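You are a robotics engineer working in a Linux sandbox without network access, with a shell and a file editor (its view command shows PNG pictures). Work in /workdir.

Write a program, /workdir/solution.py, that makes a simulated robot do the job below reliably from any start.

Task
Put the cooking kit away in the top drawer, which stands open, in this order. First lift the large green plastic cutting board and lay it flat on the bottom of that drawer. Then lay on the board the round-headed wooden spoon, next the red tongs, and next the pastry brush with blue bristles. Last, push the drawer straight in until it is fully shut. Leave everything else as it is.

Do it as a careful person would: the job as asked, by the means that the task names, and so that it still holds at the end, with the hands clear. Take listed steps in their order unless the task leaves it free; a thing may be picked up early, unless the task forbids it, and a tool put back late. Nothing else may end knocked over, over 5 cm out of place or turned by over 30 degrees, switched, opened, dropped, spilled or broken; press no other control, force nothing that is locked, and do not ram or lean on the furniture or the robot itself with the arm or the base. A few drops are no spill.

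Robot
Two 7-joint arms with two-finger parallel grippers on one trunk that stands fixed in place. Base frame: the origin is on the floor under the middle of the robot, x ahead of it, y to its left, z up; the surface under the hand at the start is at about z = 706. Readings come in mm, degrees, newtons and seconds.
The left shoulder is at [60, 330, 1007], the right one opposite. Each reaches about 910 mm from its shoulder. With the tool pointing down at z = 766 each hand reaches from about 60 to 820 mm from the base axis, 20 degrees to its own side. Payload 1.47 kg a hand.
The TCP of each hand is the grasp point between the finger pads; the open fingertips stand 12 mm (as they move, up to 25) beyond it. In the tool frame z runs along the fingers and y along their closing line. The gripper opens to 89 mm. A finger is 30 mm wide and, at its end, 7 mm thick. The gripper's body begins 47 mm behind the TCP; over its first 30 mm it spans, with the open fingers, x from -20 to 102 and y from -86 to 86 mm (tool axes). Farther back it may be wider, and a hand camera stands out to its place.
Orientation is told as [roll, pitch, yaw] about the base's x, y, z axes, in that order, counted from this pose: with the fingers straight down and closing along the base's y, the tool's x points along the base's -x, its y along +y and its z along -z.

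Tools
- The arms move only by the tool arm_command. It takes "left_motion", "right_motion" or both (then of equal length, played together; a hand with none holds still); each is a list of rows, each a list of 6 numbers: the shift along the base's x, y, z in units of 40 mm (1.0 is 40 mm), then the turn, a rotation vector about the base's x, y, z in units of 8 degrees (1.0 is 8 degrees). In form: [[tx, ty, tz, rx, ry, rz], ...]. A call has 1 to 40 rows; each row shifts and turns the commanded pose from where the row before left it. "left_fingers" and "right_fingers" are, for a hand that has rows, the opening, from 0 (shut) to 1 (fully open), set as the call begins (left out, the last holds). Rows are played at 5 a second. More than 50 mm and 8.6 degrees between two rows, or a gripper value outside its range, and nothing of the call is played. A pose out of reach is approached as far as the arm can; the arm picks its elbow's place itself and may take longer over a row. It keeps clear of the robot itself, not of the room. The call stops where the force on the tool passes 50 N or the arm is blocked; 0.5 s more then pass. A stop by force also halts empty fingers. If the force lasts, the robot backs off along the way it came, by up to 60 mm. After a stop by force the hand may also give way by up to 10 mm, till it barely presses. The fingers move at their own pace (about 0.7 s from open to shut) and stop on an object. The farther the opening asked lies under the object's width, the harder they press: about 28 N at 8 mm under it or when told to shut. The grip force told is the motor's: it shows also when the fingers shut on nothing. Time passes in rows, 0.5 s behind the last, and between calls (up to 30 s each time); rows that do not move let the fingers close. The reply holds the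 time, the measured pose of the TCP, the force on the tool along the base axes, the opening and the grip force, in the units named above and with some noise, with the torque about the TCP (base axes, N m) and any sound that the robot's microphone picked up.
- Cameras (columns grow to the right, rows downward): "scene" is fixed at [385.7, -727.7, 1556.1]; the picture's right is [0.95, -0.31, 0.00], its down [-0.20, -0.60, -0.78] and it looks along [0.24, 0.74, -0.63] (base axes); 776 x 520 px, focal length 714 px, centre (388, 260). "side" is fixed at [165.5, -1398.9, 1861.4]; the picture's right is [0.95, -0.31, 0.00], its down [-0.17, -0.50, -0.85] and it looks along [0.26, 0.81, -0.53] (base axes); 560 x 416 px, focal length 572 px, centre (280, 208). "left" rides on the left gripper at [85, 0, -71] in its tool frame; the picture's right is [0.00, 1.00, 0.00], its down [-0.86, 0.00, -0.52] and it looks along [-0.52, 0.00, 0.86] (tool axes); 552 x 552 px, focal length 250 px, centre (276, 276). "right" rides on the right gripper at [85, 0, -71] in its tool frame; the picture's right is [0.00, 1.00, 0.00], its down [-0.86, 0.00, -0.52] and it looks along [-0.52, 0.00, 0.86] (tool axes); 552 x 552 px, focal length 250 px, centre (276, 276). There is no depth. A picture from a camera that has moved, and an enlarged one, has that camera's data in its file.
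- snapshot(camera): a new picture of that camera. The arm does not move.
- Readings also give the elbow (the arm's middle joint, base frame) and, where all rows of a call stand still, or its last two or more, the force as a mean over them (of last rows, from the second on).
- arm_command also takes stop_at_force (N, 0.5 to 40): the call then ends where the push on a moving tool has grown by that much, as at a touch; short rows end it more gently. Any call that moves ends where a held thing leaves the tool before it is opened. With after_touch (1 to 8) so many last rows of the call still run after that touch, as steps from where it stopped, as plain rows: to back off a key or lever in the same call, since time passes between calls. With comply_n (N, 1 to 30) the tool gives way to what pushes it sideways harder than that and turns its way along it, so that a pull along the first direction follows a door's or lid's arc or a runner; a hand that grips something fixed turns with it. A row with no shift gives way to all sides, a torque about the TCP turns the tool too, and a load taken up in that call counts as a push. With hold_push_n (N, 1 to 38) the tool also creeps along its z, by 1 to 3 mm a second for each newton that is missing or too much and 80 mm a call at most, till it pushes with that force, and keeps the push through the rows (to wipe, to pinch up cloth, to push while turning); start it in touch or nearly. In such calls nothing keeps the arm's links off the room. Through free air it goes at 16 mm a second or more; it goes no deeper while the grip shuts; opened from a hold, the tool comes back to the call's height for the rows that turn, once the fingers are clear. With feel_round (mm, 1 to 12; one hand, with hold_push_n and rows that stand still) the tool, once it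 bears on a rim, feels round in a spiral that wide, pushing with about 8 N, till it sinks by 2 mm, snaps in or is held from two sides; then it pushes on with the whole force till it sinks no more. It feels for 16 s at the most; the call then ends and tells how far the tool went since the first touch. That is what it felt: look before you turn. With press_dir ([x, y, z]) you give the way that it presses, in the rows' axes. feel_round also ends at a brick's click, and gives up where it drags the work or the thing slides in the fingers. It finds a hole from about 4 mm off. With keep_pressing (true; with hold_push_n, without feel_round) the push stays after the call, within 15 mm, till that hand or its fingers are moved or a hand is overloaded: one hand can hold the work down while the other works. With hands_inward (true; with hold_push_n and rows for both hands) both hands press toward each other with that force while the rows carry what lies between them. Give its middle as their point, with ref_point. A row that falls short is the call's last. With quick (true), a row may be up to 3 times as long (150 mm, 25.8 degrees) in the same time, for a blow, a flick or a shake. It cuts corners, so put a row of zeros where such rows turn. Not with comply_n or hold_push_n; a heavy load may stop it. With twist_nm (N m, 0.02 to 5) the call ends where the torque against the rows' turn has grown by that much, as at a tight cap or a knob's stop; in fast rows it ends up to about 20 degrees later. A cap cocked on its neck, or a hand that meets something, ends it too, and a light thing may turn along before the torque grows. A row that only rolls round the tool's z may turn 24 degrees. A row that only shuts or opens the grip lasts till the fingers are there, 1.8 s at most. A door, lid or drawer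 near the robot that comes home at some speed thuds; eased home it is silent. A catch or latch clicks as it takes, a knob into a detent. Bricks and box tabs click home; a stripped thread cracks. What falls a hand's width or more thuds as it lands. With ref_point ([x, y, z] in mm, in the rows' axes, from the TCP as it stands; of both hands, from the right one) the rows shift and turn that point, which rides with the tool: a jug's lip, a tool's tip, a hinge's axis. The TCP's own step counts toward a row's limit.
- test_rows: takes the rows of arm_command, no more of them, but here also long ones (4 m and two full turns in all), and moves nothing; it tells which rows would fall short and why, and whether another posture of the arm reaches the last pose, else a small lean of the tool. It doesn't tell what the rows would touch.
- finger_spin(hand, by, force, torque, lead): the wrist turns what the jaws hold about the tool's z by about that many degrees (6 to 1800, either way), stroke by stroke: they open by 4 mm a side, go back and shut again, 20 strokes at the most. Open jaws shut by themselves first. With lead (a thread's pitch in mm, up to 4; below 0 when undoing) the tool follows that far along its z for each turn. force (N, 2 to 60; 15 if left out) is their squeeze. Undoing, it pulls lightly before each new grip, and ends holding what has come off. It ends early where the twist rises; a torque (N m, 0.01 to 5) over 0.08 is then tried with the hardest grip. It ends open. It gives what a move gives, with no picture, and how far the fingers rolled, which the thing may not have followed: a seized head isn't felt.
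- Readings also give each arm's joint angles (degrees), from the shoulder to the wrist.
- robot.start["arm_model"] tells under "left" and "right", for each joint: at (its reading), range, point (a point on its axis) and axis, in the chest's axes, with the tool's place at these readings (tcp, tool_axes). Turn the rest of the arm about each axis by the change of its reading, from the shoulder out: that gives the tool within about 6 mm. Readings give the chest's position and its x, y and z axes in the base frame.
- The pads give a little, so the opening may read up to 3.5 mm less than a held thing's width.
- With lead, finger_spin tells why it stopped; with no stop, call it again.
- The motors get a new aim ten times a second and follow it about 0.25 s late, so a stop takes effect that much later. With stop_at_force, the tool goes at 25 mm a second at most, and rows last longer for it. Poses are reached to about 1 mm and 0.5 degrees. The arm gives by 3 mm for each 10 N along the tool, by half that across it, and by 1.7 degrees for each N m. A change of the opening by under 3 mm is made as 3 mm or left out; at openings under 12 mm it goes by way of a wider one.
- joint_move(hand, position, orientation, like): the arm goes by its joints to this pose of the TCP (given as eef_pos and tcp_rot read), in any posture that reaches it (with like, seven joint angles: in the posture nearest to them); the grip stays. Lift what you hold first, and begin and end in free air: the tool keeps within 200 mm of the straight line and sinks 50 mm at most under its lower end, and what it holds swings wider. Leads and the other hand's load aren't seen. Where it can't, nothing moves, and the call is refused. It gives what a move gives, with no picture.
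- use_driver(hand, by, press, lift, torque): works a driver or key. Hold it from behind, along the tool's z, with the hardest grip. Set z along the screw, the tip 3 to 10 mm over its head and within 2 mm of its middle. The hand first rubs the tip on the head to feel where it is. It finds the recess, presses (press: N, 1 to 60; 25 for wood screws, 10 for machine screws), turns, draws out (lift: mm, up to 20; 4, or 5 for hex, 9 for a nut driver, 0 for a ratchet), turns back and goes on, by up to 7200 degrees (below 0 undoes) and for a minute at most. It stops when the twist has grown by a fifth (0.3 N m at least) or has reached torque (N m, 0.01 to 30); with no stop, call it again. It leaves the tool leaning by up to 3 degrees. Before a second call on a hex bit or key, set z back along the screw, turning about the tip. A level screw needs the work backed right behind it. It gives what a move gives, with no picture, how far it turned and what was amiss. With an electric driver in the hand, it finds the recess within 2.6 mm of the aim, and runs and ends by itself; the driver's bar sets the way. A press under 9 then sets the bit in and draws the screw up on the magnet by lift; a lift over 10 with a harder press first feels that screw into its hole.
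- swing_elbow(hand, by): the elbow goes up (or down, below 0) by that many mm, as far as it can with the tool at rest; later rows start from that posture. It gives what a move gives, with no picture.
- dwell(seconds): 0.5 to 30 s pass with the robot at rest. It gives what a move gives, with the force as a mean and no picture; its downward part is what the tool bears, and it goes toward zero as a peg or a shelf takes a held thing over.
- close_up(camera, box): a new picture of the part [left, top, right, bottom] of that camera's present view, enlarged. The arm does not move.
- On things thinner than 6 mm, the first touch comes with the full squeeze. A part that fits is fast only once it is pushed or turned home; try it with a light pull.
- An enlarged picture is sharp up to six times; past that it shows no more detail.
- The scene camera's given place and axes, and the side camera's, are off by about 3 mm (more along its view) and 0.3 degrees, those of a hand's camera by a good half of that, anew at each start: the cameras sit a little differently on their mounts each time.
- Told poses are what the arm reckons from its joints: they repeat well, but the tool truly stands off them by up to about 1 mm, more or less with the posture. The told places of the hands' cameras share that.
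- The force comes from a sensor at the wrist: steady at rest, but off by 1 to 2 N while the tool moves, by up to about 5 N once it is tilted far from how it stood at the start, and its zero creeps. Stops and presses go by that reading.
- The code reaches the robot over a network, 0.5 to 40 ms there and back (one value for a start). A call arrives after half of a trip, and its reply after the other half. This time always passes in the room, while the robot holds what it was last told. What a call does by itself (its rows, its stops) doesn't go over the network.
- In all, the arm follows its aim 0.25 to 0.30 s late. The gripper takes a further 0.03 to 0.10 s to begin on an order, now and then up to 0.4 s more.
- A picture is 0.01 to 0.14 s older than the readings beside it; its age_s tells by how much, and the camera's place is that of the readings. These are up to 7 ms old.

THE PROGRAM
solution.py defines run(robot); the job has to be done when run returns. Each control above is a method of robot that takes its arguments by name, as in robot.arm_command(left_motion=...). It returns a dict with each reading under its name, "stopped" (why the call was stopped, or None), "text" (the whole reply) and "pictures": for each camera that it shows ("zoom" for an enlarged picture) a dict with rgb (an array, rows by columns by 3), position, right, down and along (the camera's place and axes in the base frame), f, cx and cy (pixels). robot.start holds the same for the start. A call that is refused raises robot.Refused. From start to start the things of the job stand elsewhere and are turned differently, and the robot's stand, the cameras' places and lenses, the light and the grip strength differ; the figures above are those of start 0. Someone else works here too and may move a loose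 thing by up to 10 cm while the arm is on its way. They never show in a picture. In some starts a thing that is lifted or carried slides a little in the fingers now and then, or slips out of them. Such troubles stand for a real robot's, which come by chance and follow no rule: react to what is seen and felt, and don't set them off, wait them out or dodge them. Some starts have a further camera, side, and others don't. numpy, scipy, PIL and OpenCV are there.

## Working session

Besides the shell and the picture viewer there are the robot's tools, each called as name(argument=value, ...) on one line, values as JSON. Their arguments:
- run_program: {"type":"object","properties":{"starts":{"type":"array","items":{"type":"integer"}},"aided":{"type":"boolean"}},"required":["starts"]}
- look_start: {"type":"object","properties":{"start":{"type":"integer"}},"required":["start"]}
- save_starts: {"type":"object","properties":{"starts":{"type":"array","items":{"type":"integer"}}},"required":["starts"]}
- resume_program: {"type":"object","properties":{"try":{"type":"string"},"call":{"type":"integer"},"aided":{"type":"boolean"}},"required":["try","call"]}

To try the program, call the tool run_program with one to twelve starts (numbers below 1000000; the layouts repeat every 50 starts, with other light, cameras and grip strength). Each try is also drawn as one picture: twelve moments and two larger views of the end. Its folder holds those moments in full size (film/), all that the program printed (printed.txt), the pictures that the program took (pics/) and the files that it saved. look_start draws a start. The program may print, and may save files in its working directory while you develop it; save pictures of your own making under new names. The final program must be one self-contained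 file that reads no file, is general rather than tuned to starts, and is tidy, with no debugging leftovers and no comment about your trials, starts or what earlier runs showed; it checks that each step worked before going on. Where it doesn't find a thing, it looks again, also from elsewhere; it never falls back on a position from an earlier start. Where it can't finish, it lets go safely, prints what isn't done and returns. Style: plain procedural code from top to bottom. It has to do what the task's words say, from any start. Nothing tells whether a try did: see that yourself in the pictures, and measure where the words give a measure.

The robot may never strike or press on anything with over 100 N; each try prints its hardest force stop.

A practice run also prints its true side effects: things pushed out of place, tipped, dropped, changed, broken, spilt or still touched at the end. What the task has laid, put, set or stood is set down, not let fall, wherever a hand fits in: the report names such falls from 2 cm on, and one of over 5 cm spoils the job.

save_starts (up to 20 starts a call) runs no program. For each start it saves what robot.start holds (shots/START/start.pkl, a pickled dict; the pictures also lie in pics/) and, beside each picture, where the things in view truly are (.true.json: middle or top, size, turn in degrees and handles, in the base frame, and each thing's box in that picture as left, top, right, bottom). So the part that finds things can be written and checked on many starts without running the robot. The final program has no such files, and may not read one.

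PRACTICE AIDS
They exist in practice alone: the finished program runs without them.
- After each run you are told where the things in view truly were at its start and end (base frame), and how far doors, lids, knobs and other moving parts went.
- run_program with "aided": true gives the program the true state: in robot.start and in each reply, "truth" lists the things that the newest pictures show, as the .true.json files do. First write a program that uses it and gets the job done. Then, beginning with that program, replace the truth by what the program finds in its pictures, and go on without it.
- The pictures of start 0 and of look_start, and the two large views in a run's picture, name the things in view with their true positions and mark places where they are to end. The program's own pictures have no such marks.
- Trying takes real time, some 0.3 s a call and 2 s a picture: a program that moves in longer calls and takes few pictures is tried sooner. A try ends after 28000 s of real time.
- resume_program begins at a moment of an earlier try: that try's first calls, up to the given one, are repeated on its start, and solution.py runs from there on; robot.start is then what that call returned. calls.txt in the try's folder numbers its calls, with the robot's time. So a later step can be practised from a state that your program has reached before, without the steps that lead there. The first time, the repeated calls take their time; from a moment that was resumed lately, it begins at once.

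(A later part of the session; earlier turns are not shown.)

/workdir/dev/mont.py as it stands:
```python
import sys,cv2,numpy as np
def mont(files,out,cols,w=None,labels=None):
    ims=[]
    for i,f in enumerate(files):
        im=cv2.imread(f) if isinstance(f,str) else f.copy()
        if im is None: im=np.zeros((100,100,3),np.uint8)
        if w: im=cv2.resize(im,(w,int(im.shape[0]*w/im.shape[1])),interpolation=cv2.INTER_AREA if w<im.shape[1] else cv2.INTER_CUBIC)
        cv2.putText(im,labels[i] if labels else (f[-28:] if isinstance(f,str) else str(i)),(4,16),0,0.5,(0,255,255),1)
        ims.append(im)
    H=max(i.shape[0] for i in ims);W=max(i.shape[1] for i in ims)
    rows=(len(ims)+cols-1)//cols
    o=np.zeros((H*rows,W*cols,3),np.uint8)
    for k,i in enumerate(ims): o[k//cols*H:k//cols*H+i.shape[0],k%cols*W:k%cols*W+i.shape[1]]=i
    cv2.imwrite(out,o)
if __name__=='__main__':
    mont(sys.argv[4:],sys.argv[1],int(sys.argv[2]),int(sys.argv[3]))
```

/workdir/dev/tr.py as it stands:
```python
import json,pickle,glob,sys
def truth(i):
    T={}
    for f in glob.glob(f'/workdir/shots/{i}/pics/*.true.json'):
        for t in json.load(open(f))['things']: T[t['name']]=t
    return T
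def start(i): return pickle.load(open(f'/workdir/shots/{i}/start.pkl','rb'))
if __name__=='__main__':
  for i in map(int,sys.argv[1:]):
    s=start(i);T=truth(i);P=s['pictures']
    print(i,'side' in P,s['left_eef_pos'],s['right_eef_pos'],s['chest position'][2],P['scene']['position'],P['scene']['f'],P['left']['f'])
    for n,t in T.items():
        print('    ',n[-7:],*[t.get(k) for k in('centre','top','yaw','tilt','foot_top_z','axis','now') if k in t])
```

```bash
cd /workdir; python3 dev/tr.py {20..39} | sed 's/\.0\b//g' | grep -v inside; python3 dev/mont.py v/a.png 4 480 shots/{20..39}/pics/000_scene.png
```

```text
20 True [462.4, 22.4, 1079.8] [380.8, -372.7, 1078.5] 1007 [ 762.2 -347.3 1952.6] 512.4 250.4
     c board [941, -360, 917] -135 1 [907, 926]
     n spoon [771, -516, 858] -45 0 [850, 866]
     tongs [828, -689, 865] 133 0 [850, 880]
     y brush [551, -575, 856] 141 0 [850, 861]
      drawer [563, -137, 725] [-0.71, 0.71, 0] 450
     tumbler [459, -747, 901] -135 180 [857, 945]
21 True [381.9, 85.2, 1117.6] [395.7, -239.8, 1105.9] 1007.1 [ 377.7  -15.8 1854.4] 519.1 250.4
     c board [870, 60, 917] -90 1 [907, 926]
     n spoon [835, -97, 858] -169 0 [850, 866]
     tongs [790, -247, 865] -3 1 [849, 881]
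     y brush [760, -352, 856] -175 0 [850, 861]
      drawer [445, -49, 725] [-1, 0, 0] 450
22 True [374.6, 111.7, 1167.2] [398.7, -234, 1104.4] 1006.8 [ 760.1  121.4 1916.1] 699 250.4
     c board [870, 10, 917] -90 1 [907, 926]
     n spoon [1064, -189, 858] 110 0 [850, 866]
     tongs [694, -174, 865] 93 0 [850, 880]
     y brush [790, -350, 857] 0 4 [849, 864]
      drawer [445, -99, 725] [-1, 0, 0] 450
23 True [391.6, 4.7, 1138.5] [396.4, -406.9, 1123.3] 1006.9 [  70.4 -826.9 1419.1] 711.9 250.4
     c board [941, -290, 917] -135 1 [907, 926]
     n spoon [847, -410, 858] 138 0 [850, 866]
     tongs [804, -551, 865] 136 0 [850, 880]
     y brush [630, -488, 857] -45 4 [849, 864]
      drawer [563, -67, 725] [-0.71, 0.71, 0] 450
     tumbler [459, -676, 901] -135 180 [857, 945]
     ite cup [687, -637, 909] -135 180 [850, 968]
24 True [369.8, 128.9, 1123.3] [357.8, -157.3, 1178.8] 1006.9 [ 505.2 -643.  1707.7] 667.6 250.4
     c board [870, 60, 917] -90 1 [907, 926]
     n spoon [897, -111, 858] 170 0 [850, 866]
     tongs [825, -226, 865] 0 0 [850, 880]
     y brush [743, -335, 856] -155 1 [849, 863]
      drawer [445, -49, 725] [-1, 0, 0] 450
25 True [324.7, 219.3, 1153] [375.1, -112.8, 1142] 1007.1 [ 827.9  123.4 1867.5] 509.2 250.4
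     c board [870, 260, 917] -90 1 [907, 926]
     n spoon [873, 79, 858] -5 0 [850, 866]
     tongs [825, -25, 865] 0 0 [850, 880]
     y brush [757, -152, 856] 13 0 [850, 861]
      drawer [445, 151, 725] [-1, 0, 0] 450
26 True [346.6, 182, 1175.7] [371.1, -125.6, 1165.9] 1006.9 [ 845.6  224.5 1826.1] 533.4 250.4
     c board [870, 160, 917] -90 1 [907, 926]
     n spoon [860, -70, 858] 0 0 [850, 866]
     tongs [825, -125, 865] 0 0 [850, 880]
     y brush [775, -209, 857] -10 4 [850, 864]
      drawer [445, 51, 725] [-1, 0, 0] 450
27 True [354.4, 166.5, 1129.6] [403, -227.8, 1082] 1006.9 [ 689.5 -269.  1827.7] 575 250.4
     c board [870, 60, 917] -90 1 [907, 926]
     n spoon [860, -170, 858] 0 0 [850, 866]
     tongs [825, -226, 865] 0 0 [850, 880]
     y brush [799, -102, 856] -173 0 [850, 861]
      drawer [445, -49, 725] [-1, 0, 0] 450
28 True [418.3, 199, 1081] [364.9, -140.5, 1134.8] 1007.2 [ 567.3 -161.  1943.3] 594.3 250.4
     c board [870, 60, 917] -90 1 [907, 926]
     n spoon [995, -102, 858] 8 0 [850, 866]
     tongs [988, -223, 865] 15 0 [850, 880]
     y brush [766, -352, 856] 162 1 [850, 862]
      drawer [445, -49, 725] [-1, 0, 0] 450
29 True [368.6, 131.5, 1152.2] [352.4, -170.8, 1120.7] 1007.1 [ 821.6 -243.1 1813.4] 469.8 250.4
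     c board [870, 60, 917] -90 1 [907, 926]
     n spoon [852, -152, 858] 1 0 [850, 866]
     tongs [825, -226, 865] 0 0 [850, 880]
     y brush [790, -300, 857] 0 4 [849, 864]
      drawer [445, -49, 725] [-1, 0, 0] 450
30 True [390.7, -22.7, 1118.7] [332.6, -367.3, 1163.5] 1007 [ 762.2    5.7 1894.2] 461.6 250.4
     c board [941, -360, 917] -135 1 [907, 926]
     n spoon [774, -476, 858] -48 0 [850, 866]
     tongs [834, -719, 865] -53 0 [850, 880]
     y brush [645, -517, 856] -31 0 [850, 861]
      drawer [563, -137, 725] [-0.71, 0.71, 0] 450
     tumbler [515, -682, 901] -135 180 [857, 945]
31 True [380.1, 94.2, 1076.7] [408.2, -218.1, 1090.5] 1007.2 [ 532.8 -133.1 1863.7] 392.8 250.4
     c board [870, 10, 917] -90 1 [907, 926]
     n spoon [856, -183, 858] -178 0 [850, 866]
     tongs [825, -276, 865] 0 0 [850, 880]
     y brush [790, -350, 857] 0 4 [849, 864]
      drawer [445, -99, 725] [-1, 0, 0] 450
32 True [372.1, 121.9, 1135.1] [404, -225, 1098.5] 1006.9 [ 754.3 -244.  1832.1] 517.8 250.4
     c board [870, 60, 917] -90 1 [907, 926]
     n spoon [860, -111, 858] -175 0 [850, 866]
     tongs [769, -201, 862] -5 2 [843, 882]
     y brush [790, -300, 857] 0 4 [849, 864]
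      drawer [445, -49, 725] [-1, 0, 0] 450
33 True [318.7, -28.3, 1150.3] [338.8, -404.7, 1161.8] 1006.9 [ 657.4 -406.4 1920.4] 433.4 250.4
     c board [941, -360, 917] -135 1 [907, 926]
     n spoon [859, -577, 858] -44 0 [850, 866]
     tongs [707, -530, 865] -45 0 [850, 880]
     y brush [616, -535, 856] 137 3 [849, 864]
      drawer [563, -137, 725] [-0.71, 0.71, 0] 450
     tumbler [459, -747, 901] -135 180 [857, 945]
34 True [381.2, 262.8, 1127.9] [374.9, -114, 1098.2] 1007 [ 864.9 -155.2 1819.6] 478 250.4
     c board [920, 210, 917] -90 1 [907, 926]
     n spoon [889, 40, 858] -173 0 [850, 866]
     tongs [875, -76, 865] 0 0 [850, 880]
     y brush [799, -186, 856] -9 0 [850, 861]
      drawer [496, 101, 725] [-1, 0, 0] 450
35 True [359.8, 156.3, 1161.2] [439.1, -252.5, 1107.2] 1007 [  585.6 -1058.5  1765.3] 714.3 250.4
     c board [870, 60, 917] -90 1 [907, 926]
     n spoon [860, -170, 858] 0 0 [850, 866]
     tongs [921, -93, 865] 173 0 [850, 880]
     y brush [742, -303, 856] -17 2 [849, 864]
      drawer [445, -49, 725] [-1, 0, 0] 450
36 True [322.2, 222.1, 1141.5] [386.7, -62.7, 1169] 1006.9 [ 835.8  176.7 1854.7] 524.6 250.4
     c board [870, 260, 917] -90 1 [907, 926]
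     n spoon [800, 44, 858] 177 0 [850, 866]
     tongs [798, -32, 865] 178 0 [850, 880]
     y brush [767, -143, 856] -157 1 [849, 863]
      drawer [446, 151, 725] [-1, 0, 0] 450
37 True [399.2, 233.4, 1091.1] [379.1, -97.7, 1124.8] 1007.2 [ 946.7  141.  1792.8] 546.9 250.4
     c board [870, 160, 917] -90 1 [907, 926]
     n spoon [820, -30, 858] -170 0 [850, 866]
     tongs [825, -125, 865] 0 0 [850, 880]
     y brush [790, -200, 857] 0 4 [849, 864]
      drawer [445, 51, 725] [-1, 0, 0] 450
38 True [391.3, 3.5, 1171.2] [395.1, -382.2, 1171.1] 1007.1 [ 796.2 -222.3 1905.4] 550.9 250.4
     c board [941, -290, 917] -135 1 [907, 926]
     n spoon [958, -492, 858] -141 0 [850, 866]
     tongs [746, -379, 865] 104 0 [850, 880]
     y brush [600, -481, 856] 114 3 [849, 864]
      drawer [563, -67, 725] [-0.71, 0.71, 0] 450
     tumbler [459, -676, 901] -135 180 [857, 945]
39 True [342, 190.4, 1181] [376.9, -106.1, 1126.6] 1006.9 [ 773.7 -122.5 1869.2] 457.7 250.4
     c board [870, 160, 917] -90 1 [907, 926]
     n spoon [865, -19, 858] 173 0 [850, 866]
     tongs [850, -168, 865] 2 2 [849, 881]
     y brush [751, -266, 856] 9 0 [850, 861]
      drawer [445, 51, 725] [-1, 0, 0] 450
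```

View /workdir/v/a.png

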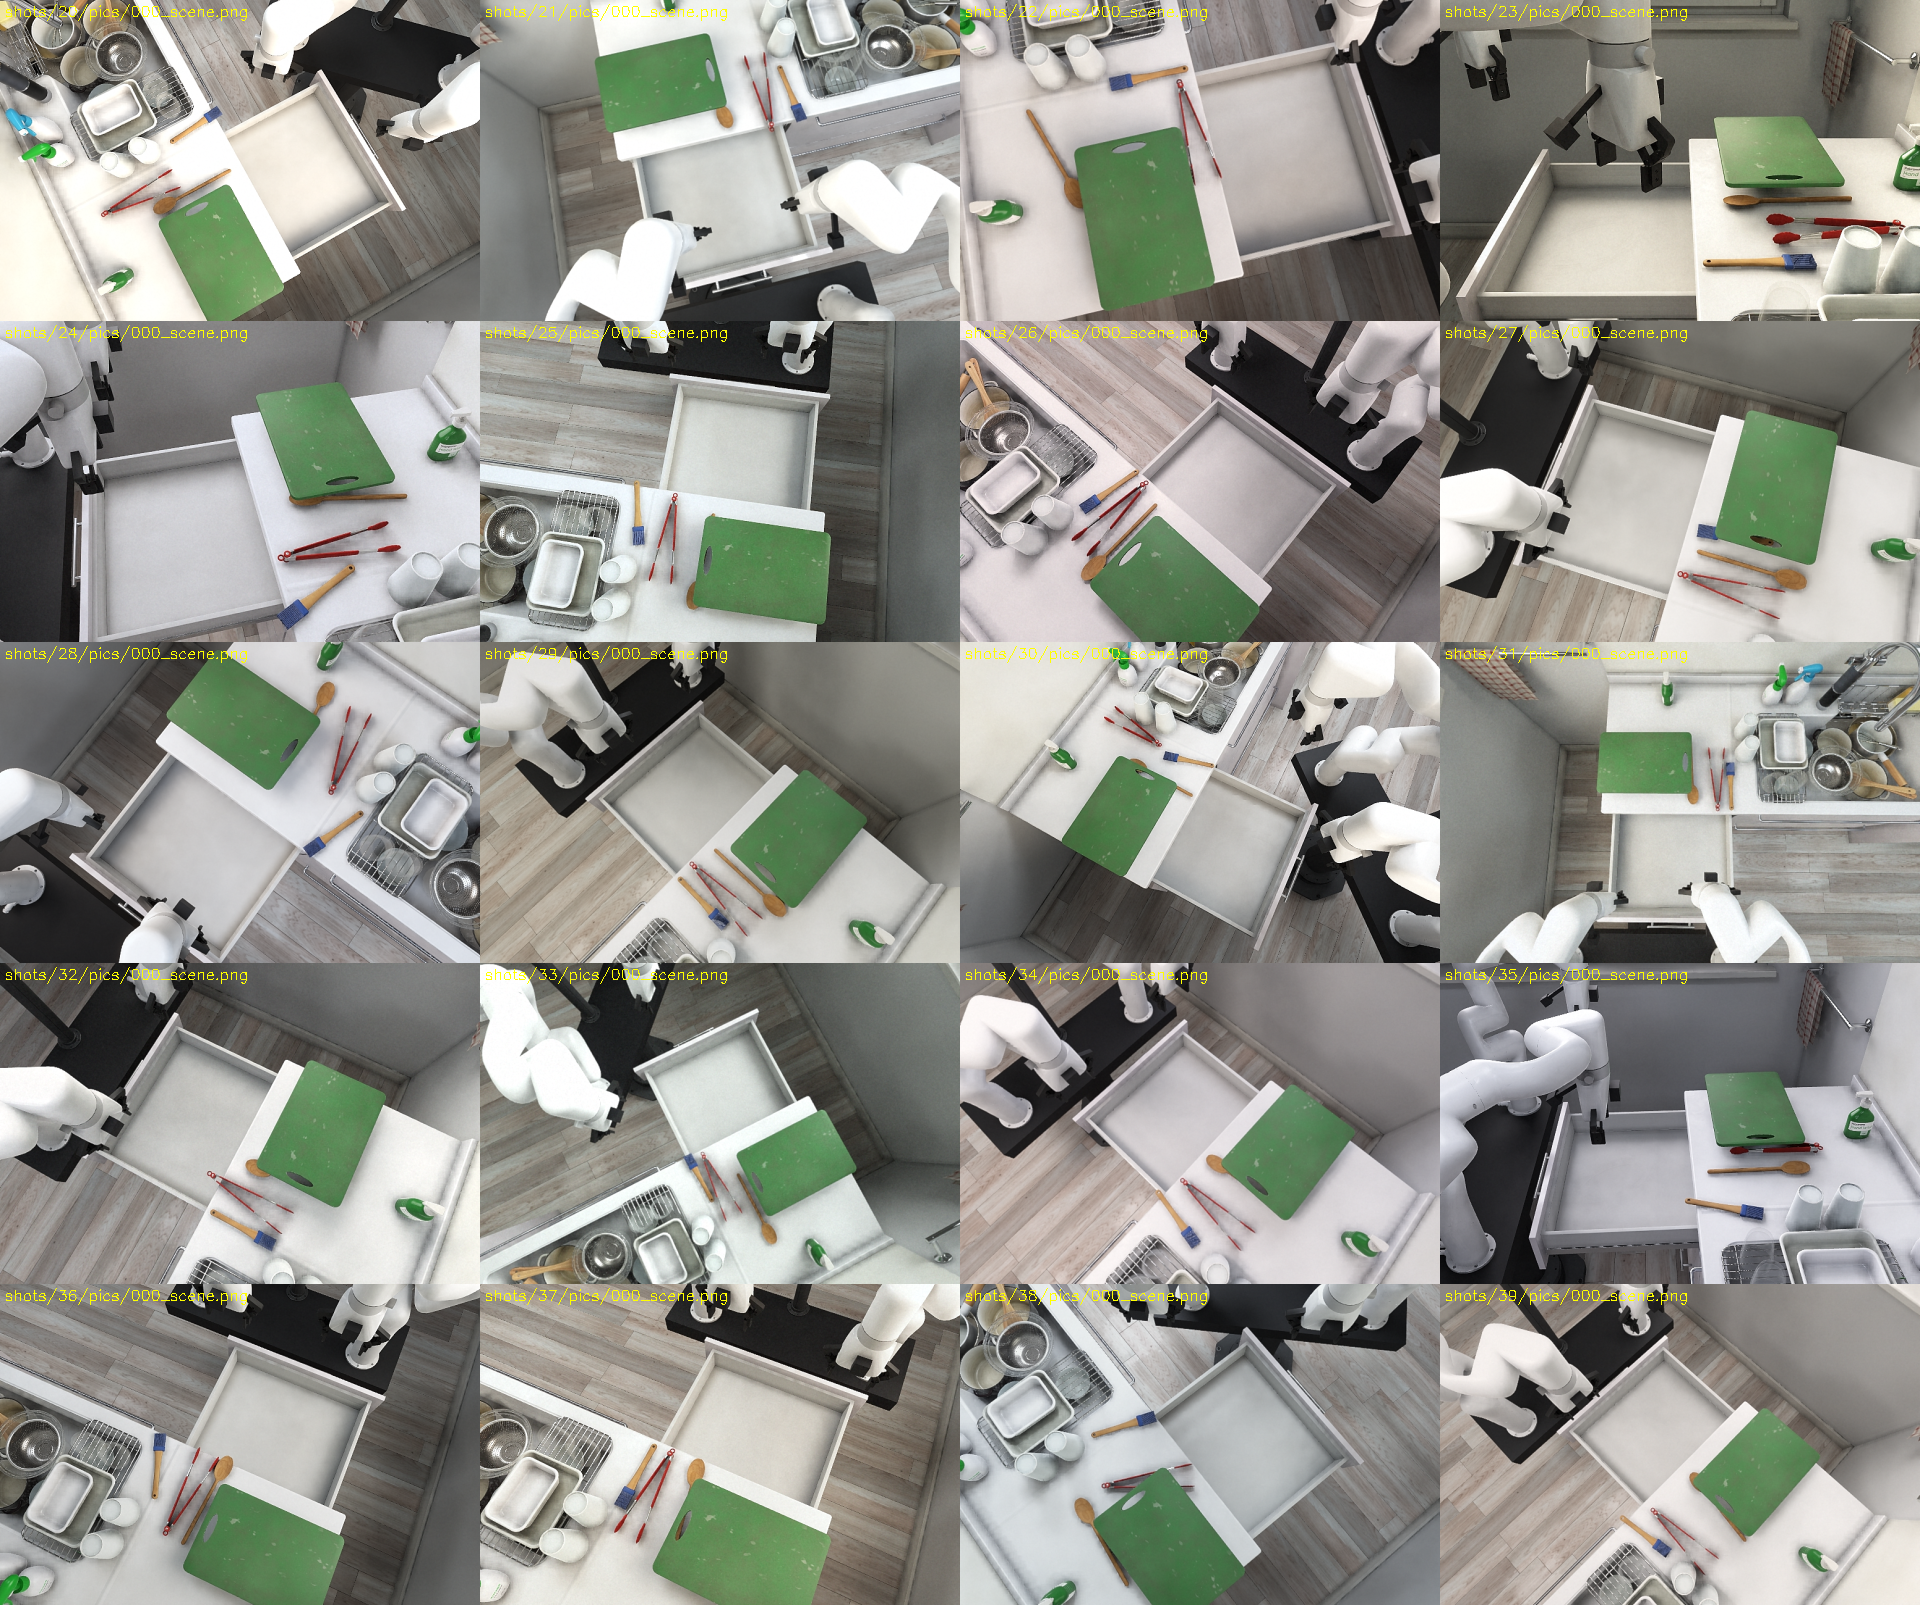

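```bash
cd /workdir; python3 - <<'E'
import sys; sys.path.insert(0,'dev')
from mont import *
from tr import *
ims=[];lab=[]
for i in range(40):
    s=start(i);T=truth(i)
    for c in('side',):
        p=s['pictures'].get(c)
        if p: print(i,p['position'],round(p['f']))
E
python3 dev/mont.py v/a.png 3 620 shots/{1,2,4,9,11,15}/pics/000_left.png
```

```text
0 [  165.5 -1398.9  1861.4] 572
1 [ 450.4 -671.  1610.2] 519
2 [  386.7 -1014.3  1628.9] 572
3 [ 275.7 -698.9 1508.6] 513
4 [ 372.7 -618.5 1405.4] 534
5 [ 828.3 -672.6 1446. ] 526
6 [ 701.5 -693.9 1591.2] 506
7 [ 334.5 -703.3 1620.8] 522
8 [ 786.5 -829.  1480.1] 509
9 [ 392.8 -706.1 1436.1] 461
10 [ 559.4  819.8 1598.9] 448
11 [1223.8  371.9 1997.8] 572
12 [ 778.5  551.1 1499.7] 496
13 [ 249.6 -964.2 1974. ] 572
14 [ 727.8 -710.6 1612.4] 462
15 [ 139.8 -671.4 1460.6] 510
16 [ 689.3 -784.2 1623. ] 465
17 [ 434.5 -636.4 1627.5] 521
18 [ 659.5 -731.  1637.4] 462
19 [ 742.9  622.2 1669.8] 503
20 [ 720.5  300.4 1732. ] 422
21 [  494.4 -1031.7  1789.7] 572
22 [  114.4 -1519.4  1770.9] 572
23 [ 689.3  629.3 1419.1] 492
24 [  834.3 -1162.   1640.3] 572
25 [ 821.  -573.7 1547.8] 469
26 [ 681.3 -489.5 1697.6] 479
27 [ 726.2 -964.4 1793.4] 572
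28 [  663.2 -1244.9  1630. ] 572
29 [ 264.4 -644.8 1550.9] 523
30 [ 139.7 -907.9 1510.6] 427
31 [ 835.3 -734.9 1556.6] 500
32 [ 361.  -748.1 1483.2] 509
33 [ 979.4  235.5 1716.4] 482
34 [ 550.9  821.4 1520. ] 426
35 [ 1052.  -1206.8  2115.6] 572
36 [ 741.5 -529.6 1608.4] 483
37 [ 763.3  819.6 1449.5] 526
38 [1208.5  300.3 1561.6] 437
39 [ 795.8 -833.7 1904.1] 572
```

View /workdir/v/a.png

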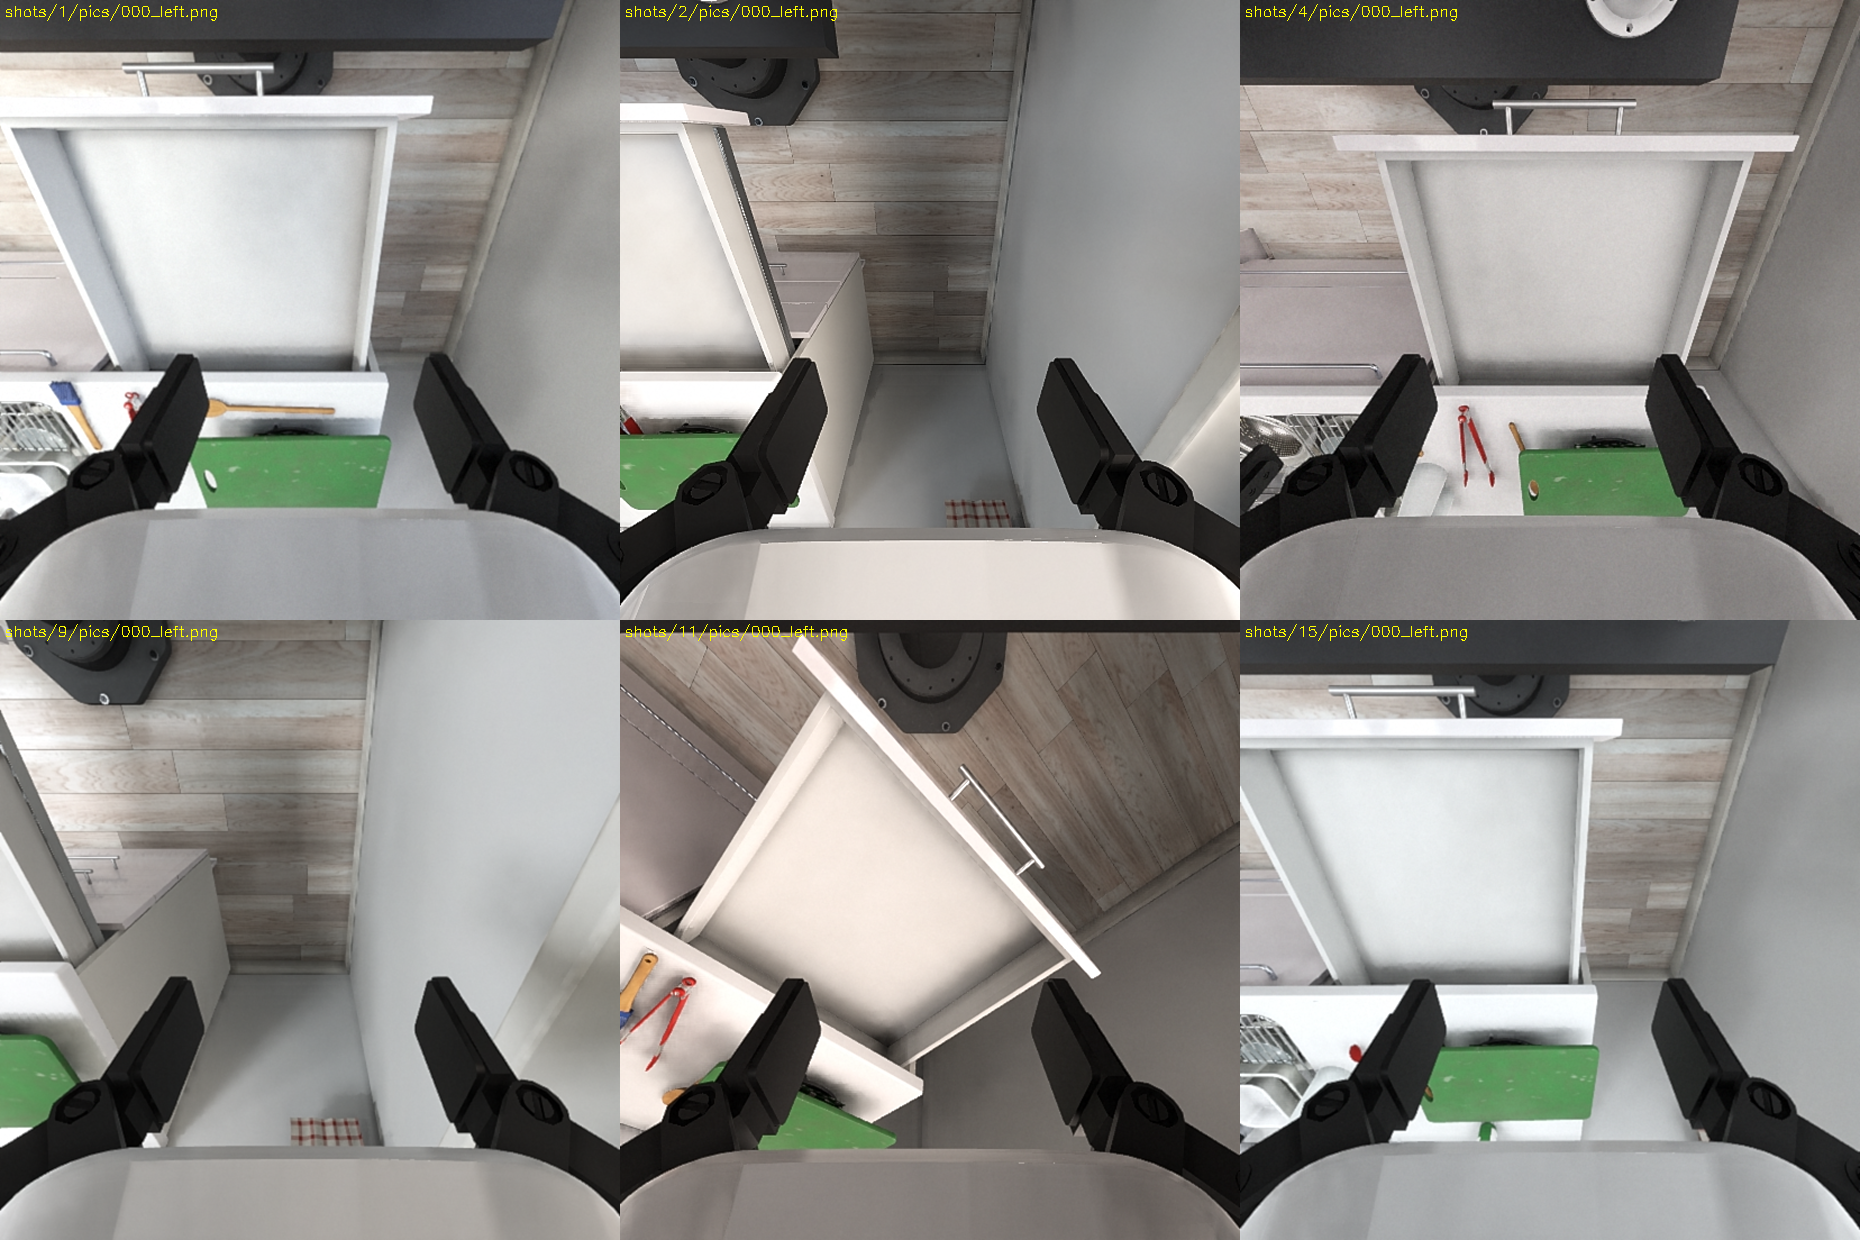

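```bash
cd /workdir; cat > dev/base.py <<'E'
import numpy as np, pickle, os
from scipy.spatial.transform import Rotation as Rot
R0=np.diag([-1.,1.,-1.])
def rot(axis,deg): return Rot.from_euler(axis,deg,degrees=True).as_matrix()
def pose(r,h): return np.array(r[h+'_eef_pos'],float), Rot.from_euler('xyz',r[h+'_tcp_rot'],degrees=True).as_matrix()@R0
def rows(p0,A,p1,B,step=40,turn=7,n=None):
    d=np.array(p1,float)-p0; w=Rot.from_matrix(B@A.T).as_rotvec(degrees=True)
    n=n or max(1,int(np.ceil(max(np.linalg.norm(d)/step,np.linalg.norm(w)/turn))))
    return [[*(d/n/40),*(w/n/8)] for _ in range(n)]
class Bot:
    def __init__(s,robot):
        s.r=robot; s.last=robot.start; s.cmd={h:pose(robot.start,h) for h in('left','right')}
    def go(s,h,p,B=None,f=None,step=40,turn=7,n=None,say=True,**kw):
        p0,A=pose(s.last,h)
        if B is None:B=A
        rr=rows(p0,A,p,B,step,turn,n)
        while rr:
            a={h+'_motion':[[float(x) for x in r] for r in rr[:40]]}; rr=rr[40:]
            if f is not None:a[h+'_fingers']=f
            s.last=s.r.arm_command(**a,**kw)
            if s.last['stopped']:break
        if say: s.say(h)
        return s.last
    def say(s,h):
        r=s.last
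        print(round(r['clock'],1),h,r[h+'_eef_pos'],r[h+'_tcp_rot'],'F',r[h+'_force'],'T',r[h+'_torque'],'w',r[h+'_gripper_width'],r[h+'_gripper_force'],r[h+'_joint angles'],r['stopped'])
E
cat > solution.py <<'E'
import sys,os
sys.path.insert(0,'/workdir/dev')
def run(robot):
    print(os.getcwd(), os.listdir('.'), os.path.exists('/workdir/dev/base.py'))
    exec(open('/workdir/dev/base.py').read(),globals())
    b=Bot(robot)
    r=b.go('left',[600,100,1100],R0)
    print(r['text']); print(r.keys(), r['pictures'].keys())
    r=robot.snapshot(camera='left'); print(r['text'], r.keys())
    r=robot.test_rows(right_motion=[[15,0,-5,0,0,0]]); print(r)
    r=robot.test_rows(right_motion=[[5,0,-3,0,0,0],[3,0,-3,0,-5,0]]); print(r)
    r=b.go('left',[560,60,930],rot('y',-45)@R0)
    robot.snapshot(camera='left')
    robot.close_up(camera='left',box=[176,176,376,376])
    r=b.go('left',[600,60,930],rot('y',-80)@rot('z',90)@R0,f=0.4)
    robot.snapshot(camera='left')
    robot.snapshot(camera='scene')
    robot.snapshot(camera='side')
    robot.snapshot(camera='right')
E
```

```text
(no output)
```

run_program(starts=[0], aided=true)

```text
start 0: the program ran to its end; ended at 9 s after 12 calls; force stops 0; side effects: none; picture: runs/003_start0/film.png
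truly, at the start (base frame, mm): plastic board middle [870.0, 60.0, 917.0], turned -90.0 degrees; top linen unit drawer inside top [513.0, -49.0, 706.0], turned -90.0 degrees; wooden spoon middle [874.0, -109.0, 858.0], turned 180.0 degrees; tongs middle [825.0, -226.0, 865.0], turned 0.0 degrees; pastry brush middle [777.0, -320.0, 856.0], turned 172.0 degrees; top linen unit drawer middle [445.0, -49.0, 725.0], slid to 450.0 (shut 0.0, open 495.0)
truly, at the end (base frame, mm): plastic board middle [870.0, 60.0, 917.0], turned -90.0 degrees; top linen unit drawer inside top [513.0, -49.0, 706.0], turned -90.0 degrees; wooden spoon middle [874.0, -109.0, 858.0], turned 180.0 degrees; tongs middle [825.0, -226.0, 865.0], turned 0.0 degrees; pastry brush middle [777.0, -320.0, 856.0], turned 172.0 degrees; top linen unit drawer middle [445.0, -49.0, 725.0], slid to 450.0 (shut 0.0, open 495.0); pot holder middle [870.0, 60.0, 907.0], turned -90.0 degrees; folded tea towel middle [870.0, 60.0, 893.0], turned -90.0 degrees; folded tea towel middle [870.0, 60.0, 876.0], turned -90.0 degrees; trivet middle [870.0, 60.0, 859.0], turned -90.0 degrees
truly, parts that move: top linen unit drawer slides from 0 (shut) to 495 (open) mm: 450 at the start, 450 to 450 on the way, 450 at the end
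tre': [825.0, -226.0, 865.0], 'size': [269.0, 45.0, 30.0], 'yaw': 0.0, 'tilt': 0, 'foot_top_z': [850.0, 880.0], 'handles': [[793.0, -240.0, 865.0]]}, {'name': 'pastry brush', 'centre': [777.0, -320.0, 856.0], 'size': [206.0, 36.0, 11.0], 'yaw': 172.0, 'tilt': 5, 'foot_top_z': [848.0, 865.0], 'handles': [[815.0, -325.0, 855.0]]}, {'name': 'top linen unit drawer', 'centre': [445.0, -49.0, 725.0], 'handles': [[192.0, -49.0, 744.0]], 'moves': 'slides', 'axis': [-1.0, 0.0, 0.0], 'now': 450.0, 'shut_open': [0.0, 495.0]}, {'name': 'folded tea towel', 'centre': [870.0, 60.0, 876.0], 'size': [158.0, 164.0, 17.0], 'yaw': -90.0, 'tilt': 0, 'foot_top_z': [867.0, 885.0]}, {'name': 'trivet', 'centre': [870.0, 60.0, 859.0], 'size': [180.0, 180.0, 18.0], 'yaw': -90.0, 'tilt': 0, 'foot_top_z': [850.0, 868.0]}], 'pictures': {}}
{'stopped': None, 'text': 'every row is in reach', 'every row is in reach': '', 'truth': [{'name': 'plastic board', 'centre': [870.0, 60.0, 917.0], 'size': [380.0, 260.0, 11.0], 'yaw': -90.0, 'tilt': 1, 'foot_top_z': [907.0, 926.0]}, {'name': 'top linen unit drawer inside', 'top': [513.0, -49.0, 706.0], 'size': [507.0, 506.0], 'yaw': -90.0}, {'name': 'wooden spoon', 'centre': [874.0, -109.0, 858.0], 'size': [299.0, 48.0, 16.0], 'yaw': 180.0, 'tilt': 0, 'foot_top_z': [850.0, 866.0], 'handles': [[933.0, -110.0, 856.0]]}, {'name': 'tongs', 'centre': [825.0, -226.0, 865.0], 'size': [269.0, 45.0, 30.0], 'yaw': 0.0, 'tilt': 0, 'foot_top_z': [850.0, 880.0], 'handles': [[793.0, -240.0, 865.0]]}, {'name': 'pastry brush', 'centre': [777.0, -320.0, 856.0], 'size': [206.0, 36.0, 11.0], 'yaw': 172.0, 'tilt': 5, 'foot_top_z': [848.0, 865.0], 'handles': [[815.0, -325.0, 855.0]]}, {'name': 'top linen unit drawer', 'centre': [445.0, -49.0, 725.0], 'handles': [[192.0, -49.0, 744.0]],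 'moves': 'slides', 'axis': [-1.0, 0.0, 0.0], 'now': 450.0, 'shut_open': [0.0, 495.0]}, {'name': 'folded tea towel', 'centre': [870.0, 60.0, 876.0], 'size': [158.0, 164.0, 17.0], 'yaw': -90.0, 'tilt': 0, 'foot_top_z': [867.0, 885.0]}, {'name': 'trivet', 'centre': [870.0, 60.0, 859.0], 'size': [180.0, 180.0, 18.0], 'yaw': -90.0, 'tilt': 0, 'foot_top_z': [850.0, 868.0]}], 'pictures': {}}
4.8 left [560.2, 61.4, 931.4] [0.1, -45.0, -0.1] F [0.2, 0.4, 0.3] T [-0.03, 0.04, -0.03] w 88.8 0.1 [79.5, 9.2, -51.3, 128.5, -68.1, 15.5, -86.7] None
9.0 left [599.6, 58.6, 928.1] [-80.2, -0.1, 89.9] F [-0.6, 1.2, -0.7] T [-0.05, -0.12, -0.17] w 35.6 0.0 [73.2, 20.0, -37.2, 128.0, -129.8, 46.1, 71.6] None
```

```bash
cd /workdir; ls -R runs/003_start0; cat runs/003_start0/calls.txt; cut -c1-700 runs/003_start0/printed.txt
```

```text
runs/003_start0:
calls.txt
film
film.png
pics
printed.txt
solution.py

runs/003_start0/film:
00_0s.png
01_0s.png
02_9s.png
03_9s.png
04_9s.png
05_9s.png
06_9s.png
07_9s.png
08_9s.png
09_9s.png
10_9s.png
11_9s.png

runs/003_start0/pics:
000_left.json
000_left.png
000_right.json
000_right.png
000_scene.json
000_scene.png
000_side.json
000_side.png
002_left.json
002_left.png
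006_left.json
006_left.png
007_zoom.json
007_zoom.png
010_left.json
010_left.png
011_scene.json
011_scene.png
012_side.json
012_side.png
013_right.json
013_right.png
1 2.9 s arm_command
2 2.9 s snapshot
3 2.9 s test_rows
4 2.9 s test_rows
5 4.8 s arm_command
6 4.9 s snapshot
7 4.9 s close_up
8 9.0 s arm_command
9 9.0 s snapshot
10 9.0 s snapshot
11 9.1 s snapshot
12 9.1 s snapshot
/workdir/runs/003_start0 ['.link', 'solution.py', 'printed.txt', 'pics'] True
2.9 left [599.2, 100.2, 1101.1] [0.0, 0.0, 0.0] F [-0.1, 0.1, 0.0] T [-0.01, -0.01, 0.0] w 88.8 0.0 [45.4, 28.9, -36.0, 60.4, 16.6, 95.3, -165.5] None
clock: 2.9
left_eef_pos: [599.2, 100.2, 1101.1]
left_tcp_rot: [0.0, 0.0, 0.0]
left_force: [-0.1, 0.1, 0.0]
left_torque: [-0.01, -0.01, 0.0]
left_gripper_width: 88.8
left_gripper_force: 0.0
left_joint angles: [45.4, 28.9, -36.0, 60.4, 16.6, 95.3, -165.5]
left_elbow: [208.0, 224.0, 1243.0]
right_eef_pos: [354.1, -167.6, 1156.7]
right_tcp_rot: [0.0, 0.0, -0.1]
right_force: [0.2, 0.2, 0.1]
right_torque: [-0.02, 0.02, 0.0]
right_gripper_width: 88.8
right_gripper_force: 0.0
right_joint angles: [69.6, -29.2, -27.5, 108.9, -13.1, 97.2, -136.5]
right_elbow: [46.9, -434.0, 1284.8]
left joints allow a turn about the tool's z of: [10.0, -360.0]
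chest position: [-0.1, -0.2, 1006.9]
chest axes: [[1.0, 0.0, -0.0001], [0.0, 1.0, 0.0], [0.0001, 0.0, 1.0]]
dict_keys(['stopped', 'text', 'clock', 'left_eef_pos', 'left_tcp_rot', 'left_force', 'left_torque', 'left_gripper_width', 'left_gripper_force', 'left_joint angles', 'left_elbow', 'right_eef_pos', 'right_tcp_rot', 'right_force', 'right_torque', 'right_gripper_width', 'right_gripper_force', 'right_joint angles', 'right_elbow', "left joints allow a turn about the tool's z of", 'chest position', 'chest axes', 'truth', 'pictures']) dict_keys([])
taken dict_keys(['stopped', 'text', 'taken', 'truth', 'pictures'])
{'stopped': None, 'text': 'right hand would fall short: row 1 (row 1: the arm is stretched; short by 267.0 mm and 0.0 degrees; no clear posture reaches the last pose from here)', 'right hand would fall short': 'row 1 (row 1: the arm is stretched; short by 267.0 mm and 0.0 degrees; no clear posture reaches the last pose from here)', 'truth': [{'name': 'plastic board', 'centre': [870.0, 60.0, 917.0], 'size': [380.0, 260.0, 11.0], 'yaw': -90.0, 'tilt': 1, 'foot_top_z': [907.0, 926.0]}, {'name': 'top linen unit drawer inside', 'top': [513.0, -49.0, 706.0], 'size': [507.0, 506.0], 'yaw': -90.0}, {'name': 'wooden spoon', 'centre': [874.0, -109.0, 858.0], 'size': [299.0, 48.0, 16.0], 'yaw': 180.0, 
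{'stopped': None, 'text': 'every row is in reach', 'every row is in reach': '', 'truth': [{'name': 'plastic board', 'centre': [870.0, 60.0, 917.0], 'size': [380.0, 260.0, 11.0], 'yaw': -90.0, 'tilt': 1, 'foot_top_z': [907.0, 926.0]}, {'name': 'top linen unit drawer inside', 'top': [513.0, -49.0, 706.0], 'size': [507.0, 506.0], 'yaw': -90.0}, {'name': 'wooden spoon', 'centre': [874.0, -109.0, 858.0], 'size': [299.0, 48.0, 16.0], 'yaw': 180.0, 'tilt': 0, 'foot_top_z': [850.0, 866.0], 'handles': [[933.0, -110.0, 856.0]]}, {'name': 'tongs', 'centre': [825.0, -226.0, 865.0], 'size': [269.0, 45.0, 30.0], 'yaw': 0.0, 'tilt': 0, 'foot_top_z': [850.0, 880.0], 'handles': [[793.0, -240.0, 865.0]]}, {'n
4.8 left [560.2, 61.4, 931.4] [0.1, -45.0, -0.1] F [0.2, 0.4, 0.3] T [-0.03, 0.04, -0.03] w 88.8 0.1 [79.5, 9.2, -51.3, 128.5, -68.1, 15.5, -86.7] None
9.0 left [599.6, 58.6, 928.1] [-80.2, -0.1, 89.9] F [-0.6, 1.2, -0.7] T [-0.05, -0.12, -0.17] w 35.6 0.0 [73.2, 20.0, -37.2, 128.0, -129.8, 46.1, 71.6] None
```

View /workdir/runs/003_start0/film.png

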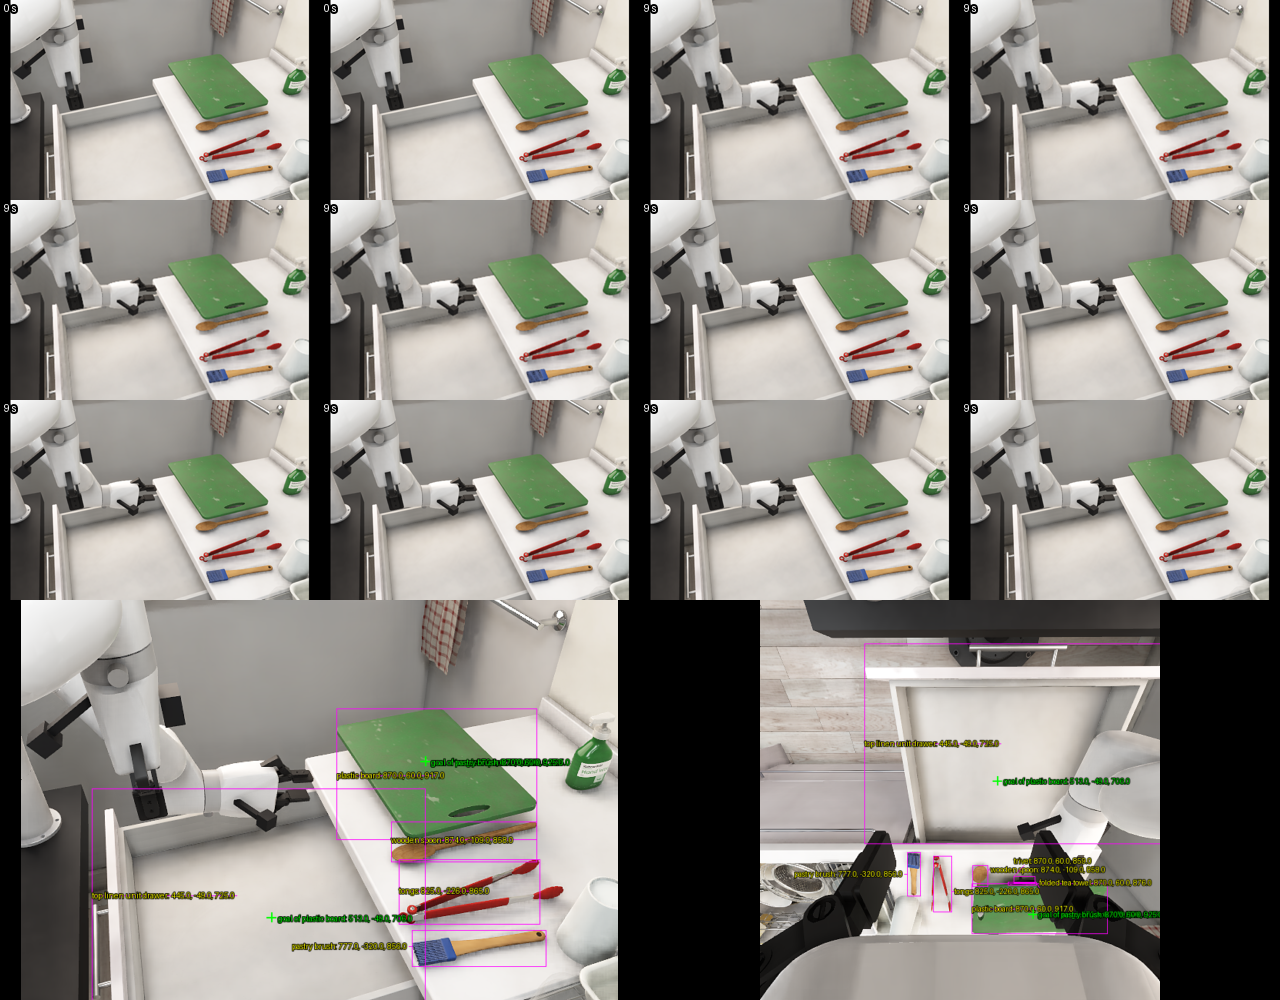

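```bash
cd /workdir; python3 dev/mont.py v/a.png 3 640 runs/003_start0/pics/{002_left,006_left,007_zoom,010_left,011_scene,012_side}.png; cat runs/003_start0/pics/007_zoom.json; python3 -c "
import cv2;print(cv2.imread('runs/003_start0/pics/007_zoom.png').shape)"; grep -o "{'name': '[pf]o[^}]*}" runs/003_start0/printed.txt | sort -u
```

```text
{"position": [450.9, 61.0, 921.7], "right": [-0.001, 1.0, 0.0034], "down": [0.2412, -0.0031, 0.9705], "along": [0.9705, 0.0018, -0.2412], "f": 691.1, "cx": 276.0, "cy": 276.0, "age_s": 0.125}(552, 552, 3)
{'name': 'folded tea towel', 'centre': [870.0, 60.0, 876.0], 'size': [158.0, 164.0, 17.0], 'yaw': -90.0, 'tilt': 0, 'foot_top_z': [867.0, 885.0]}
```

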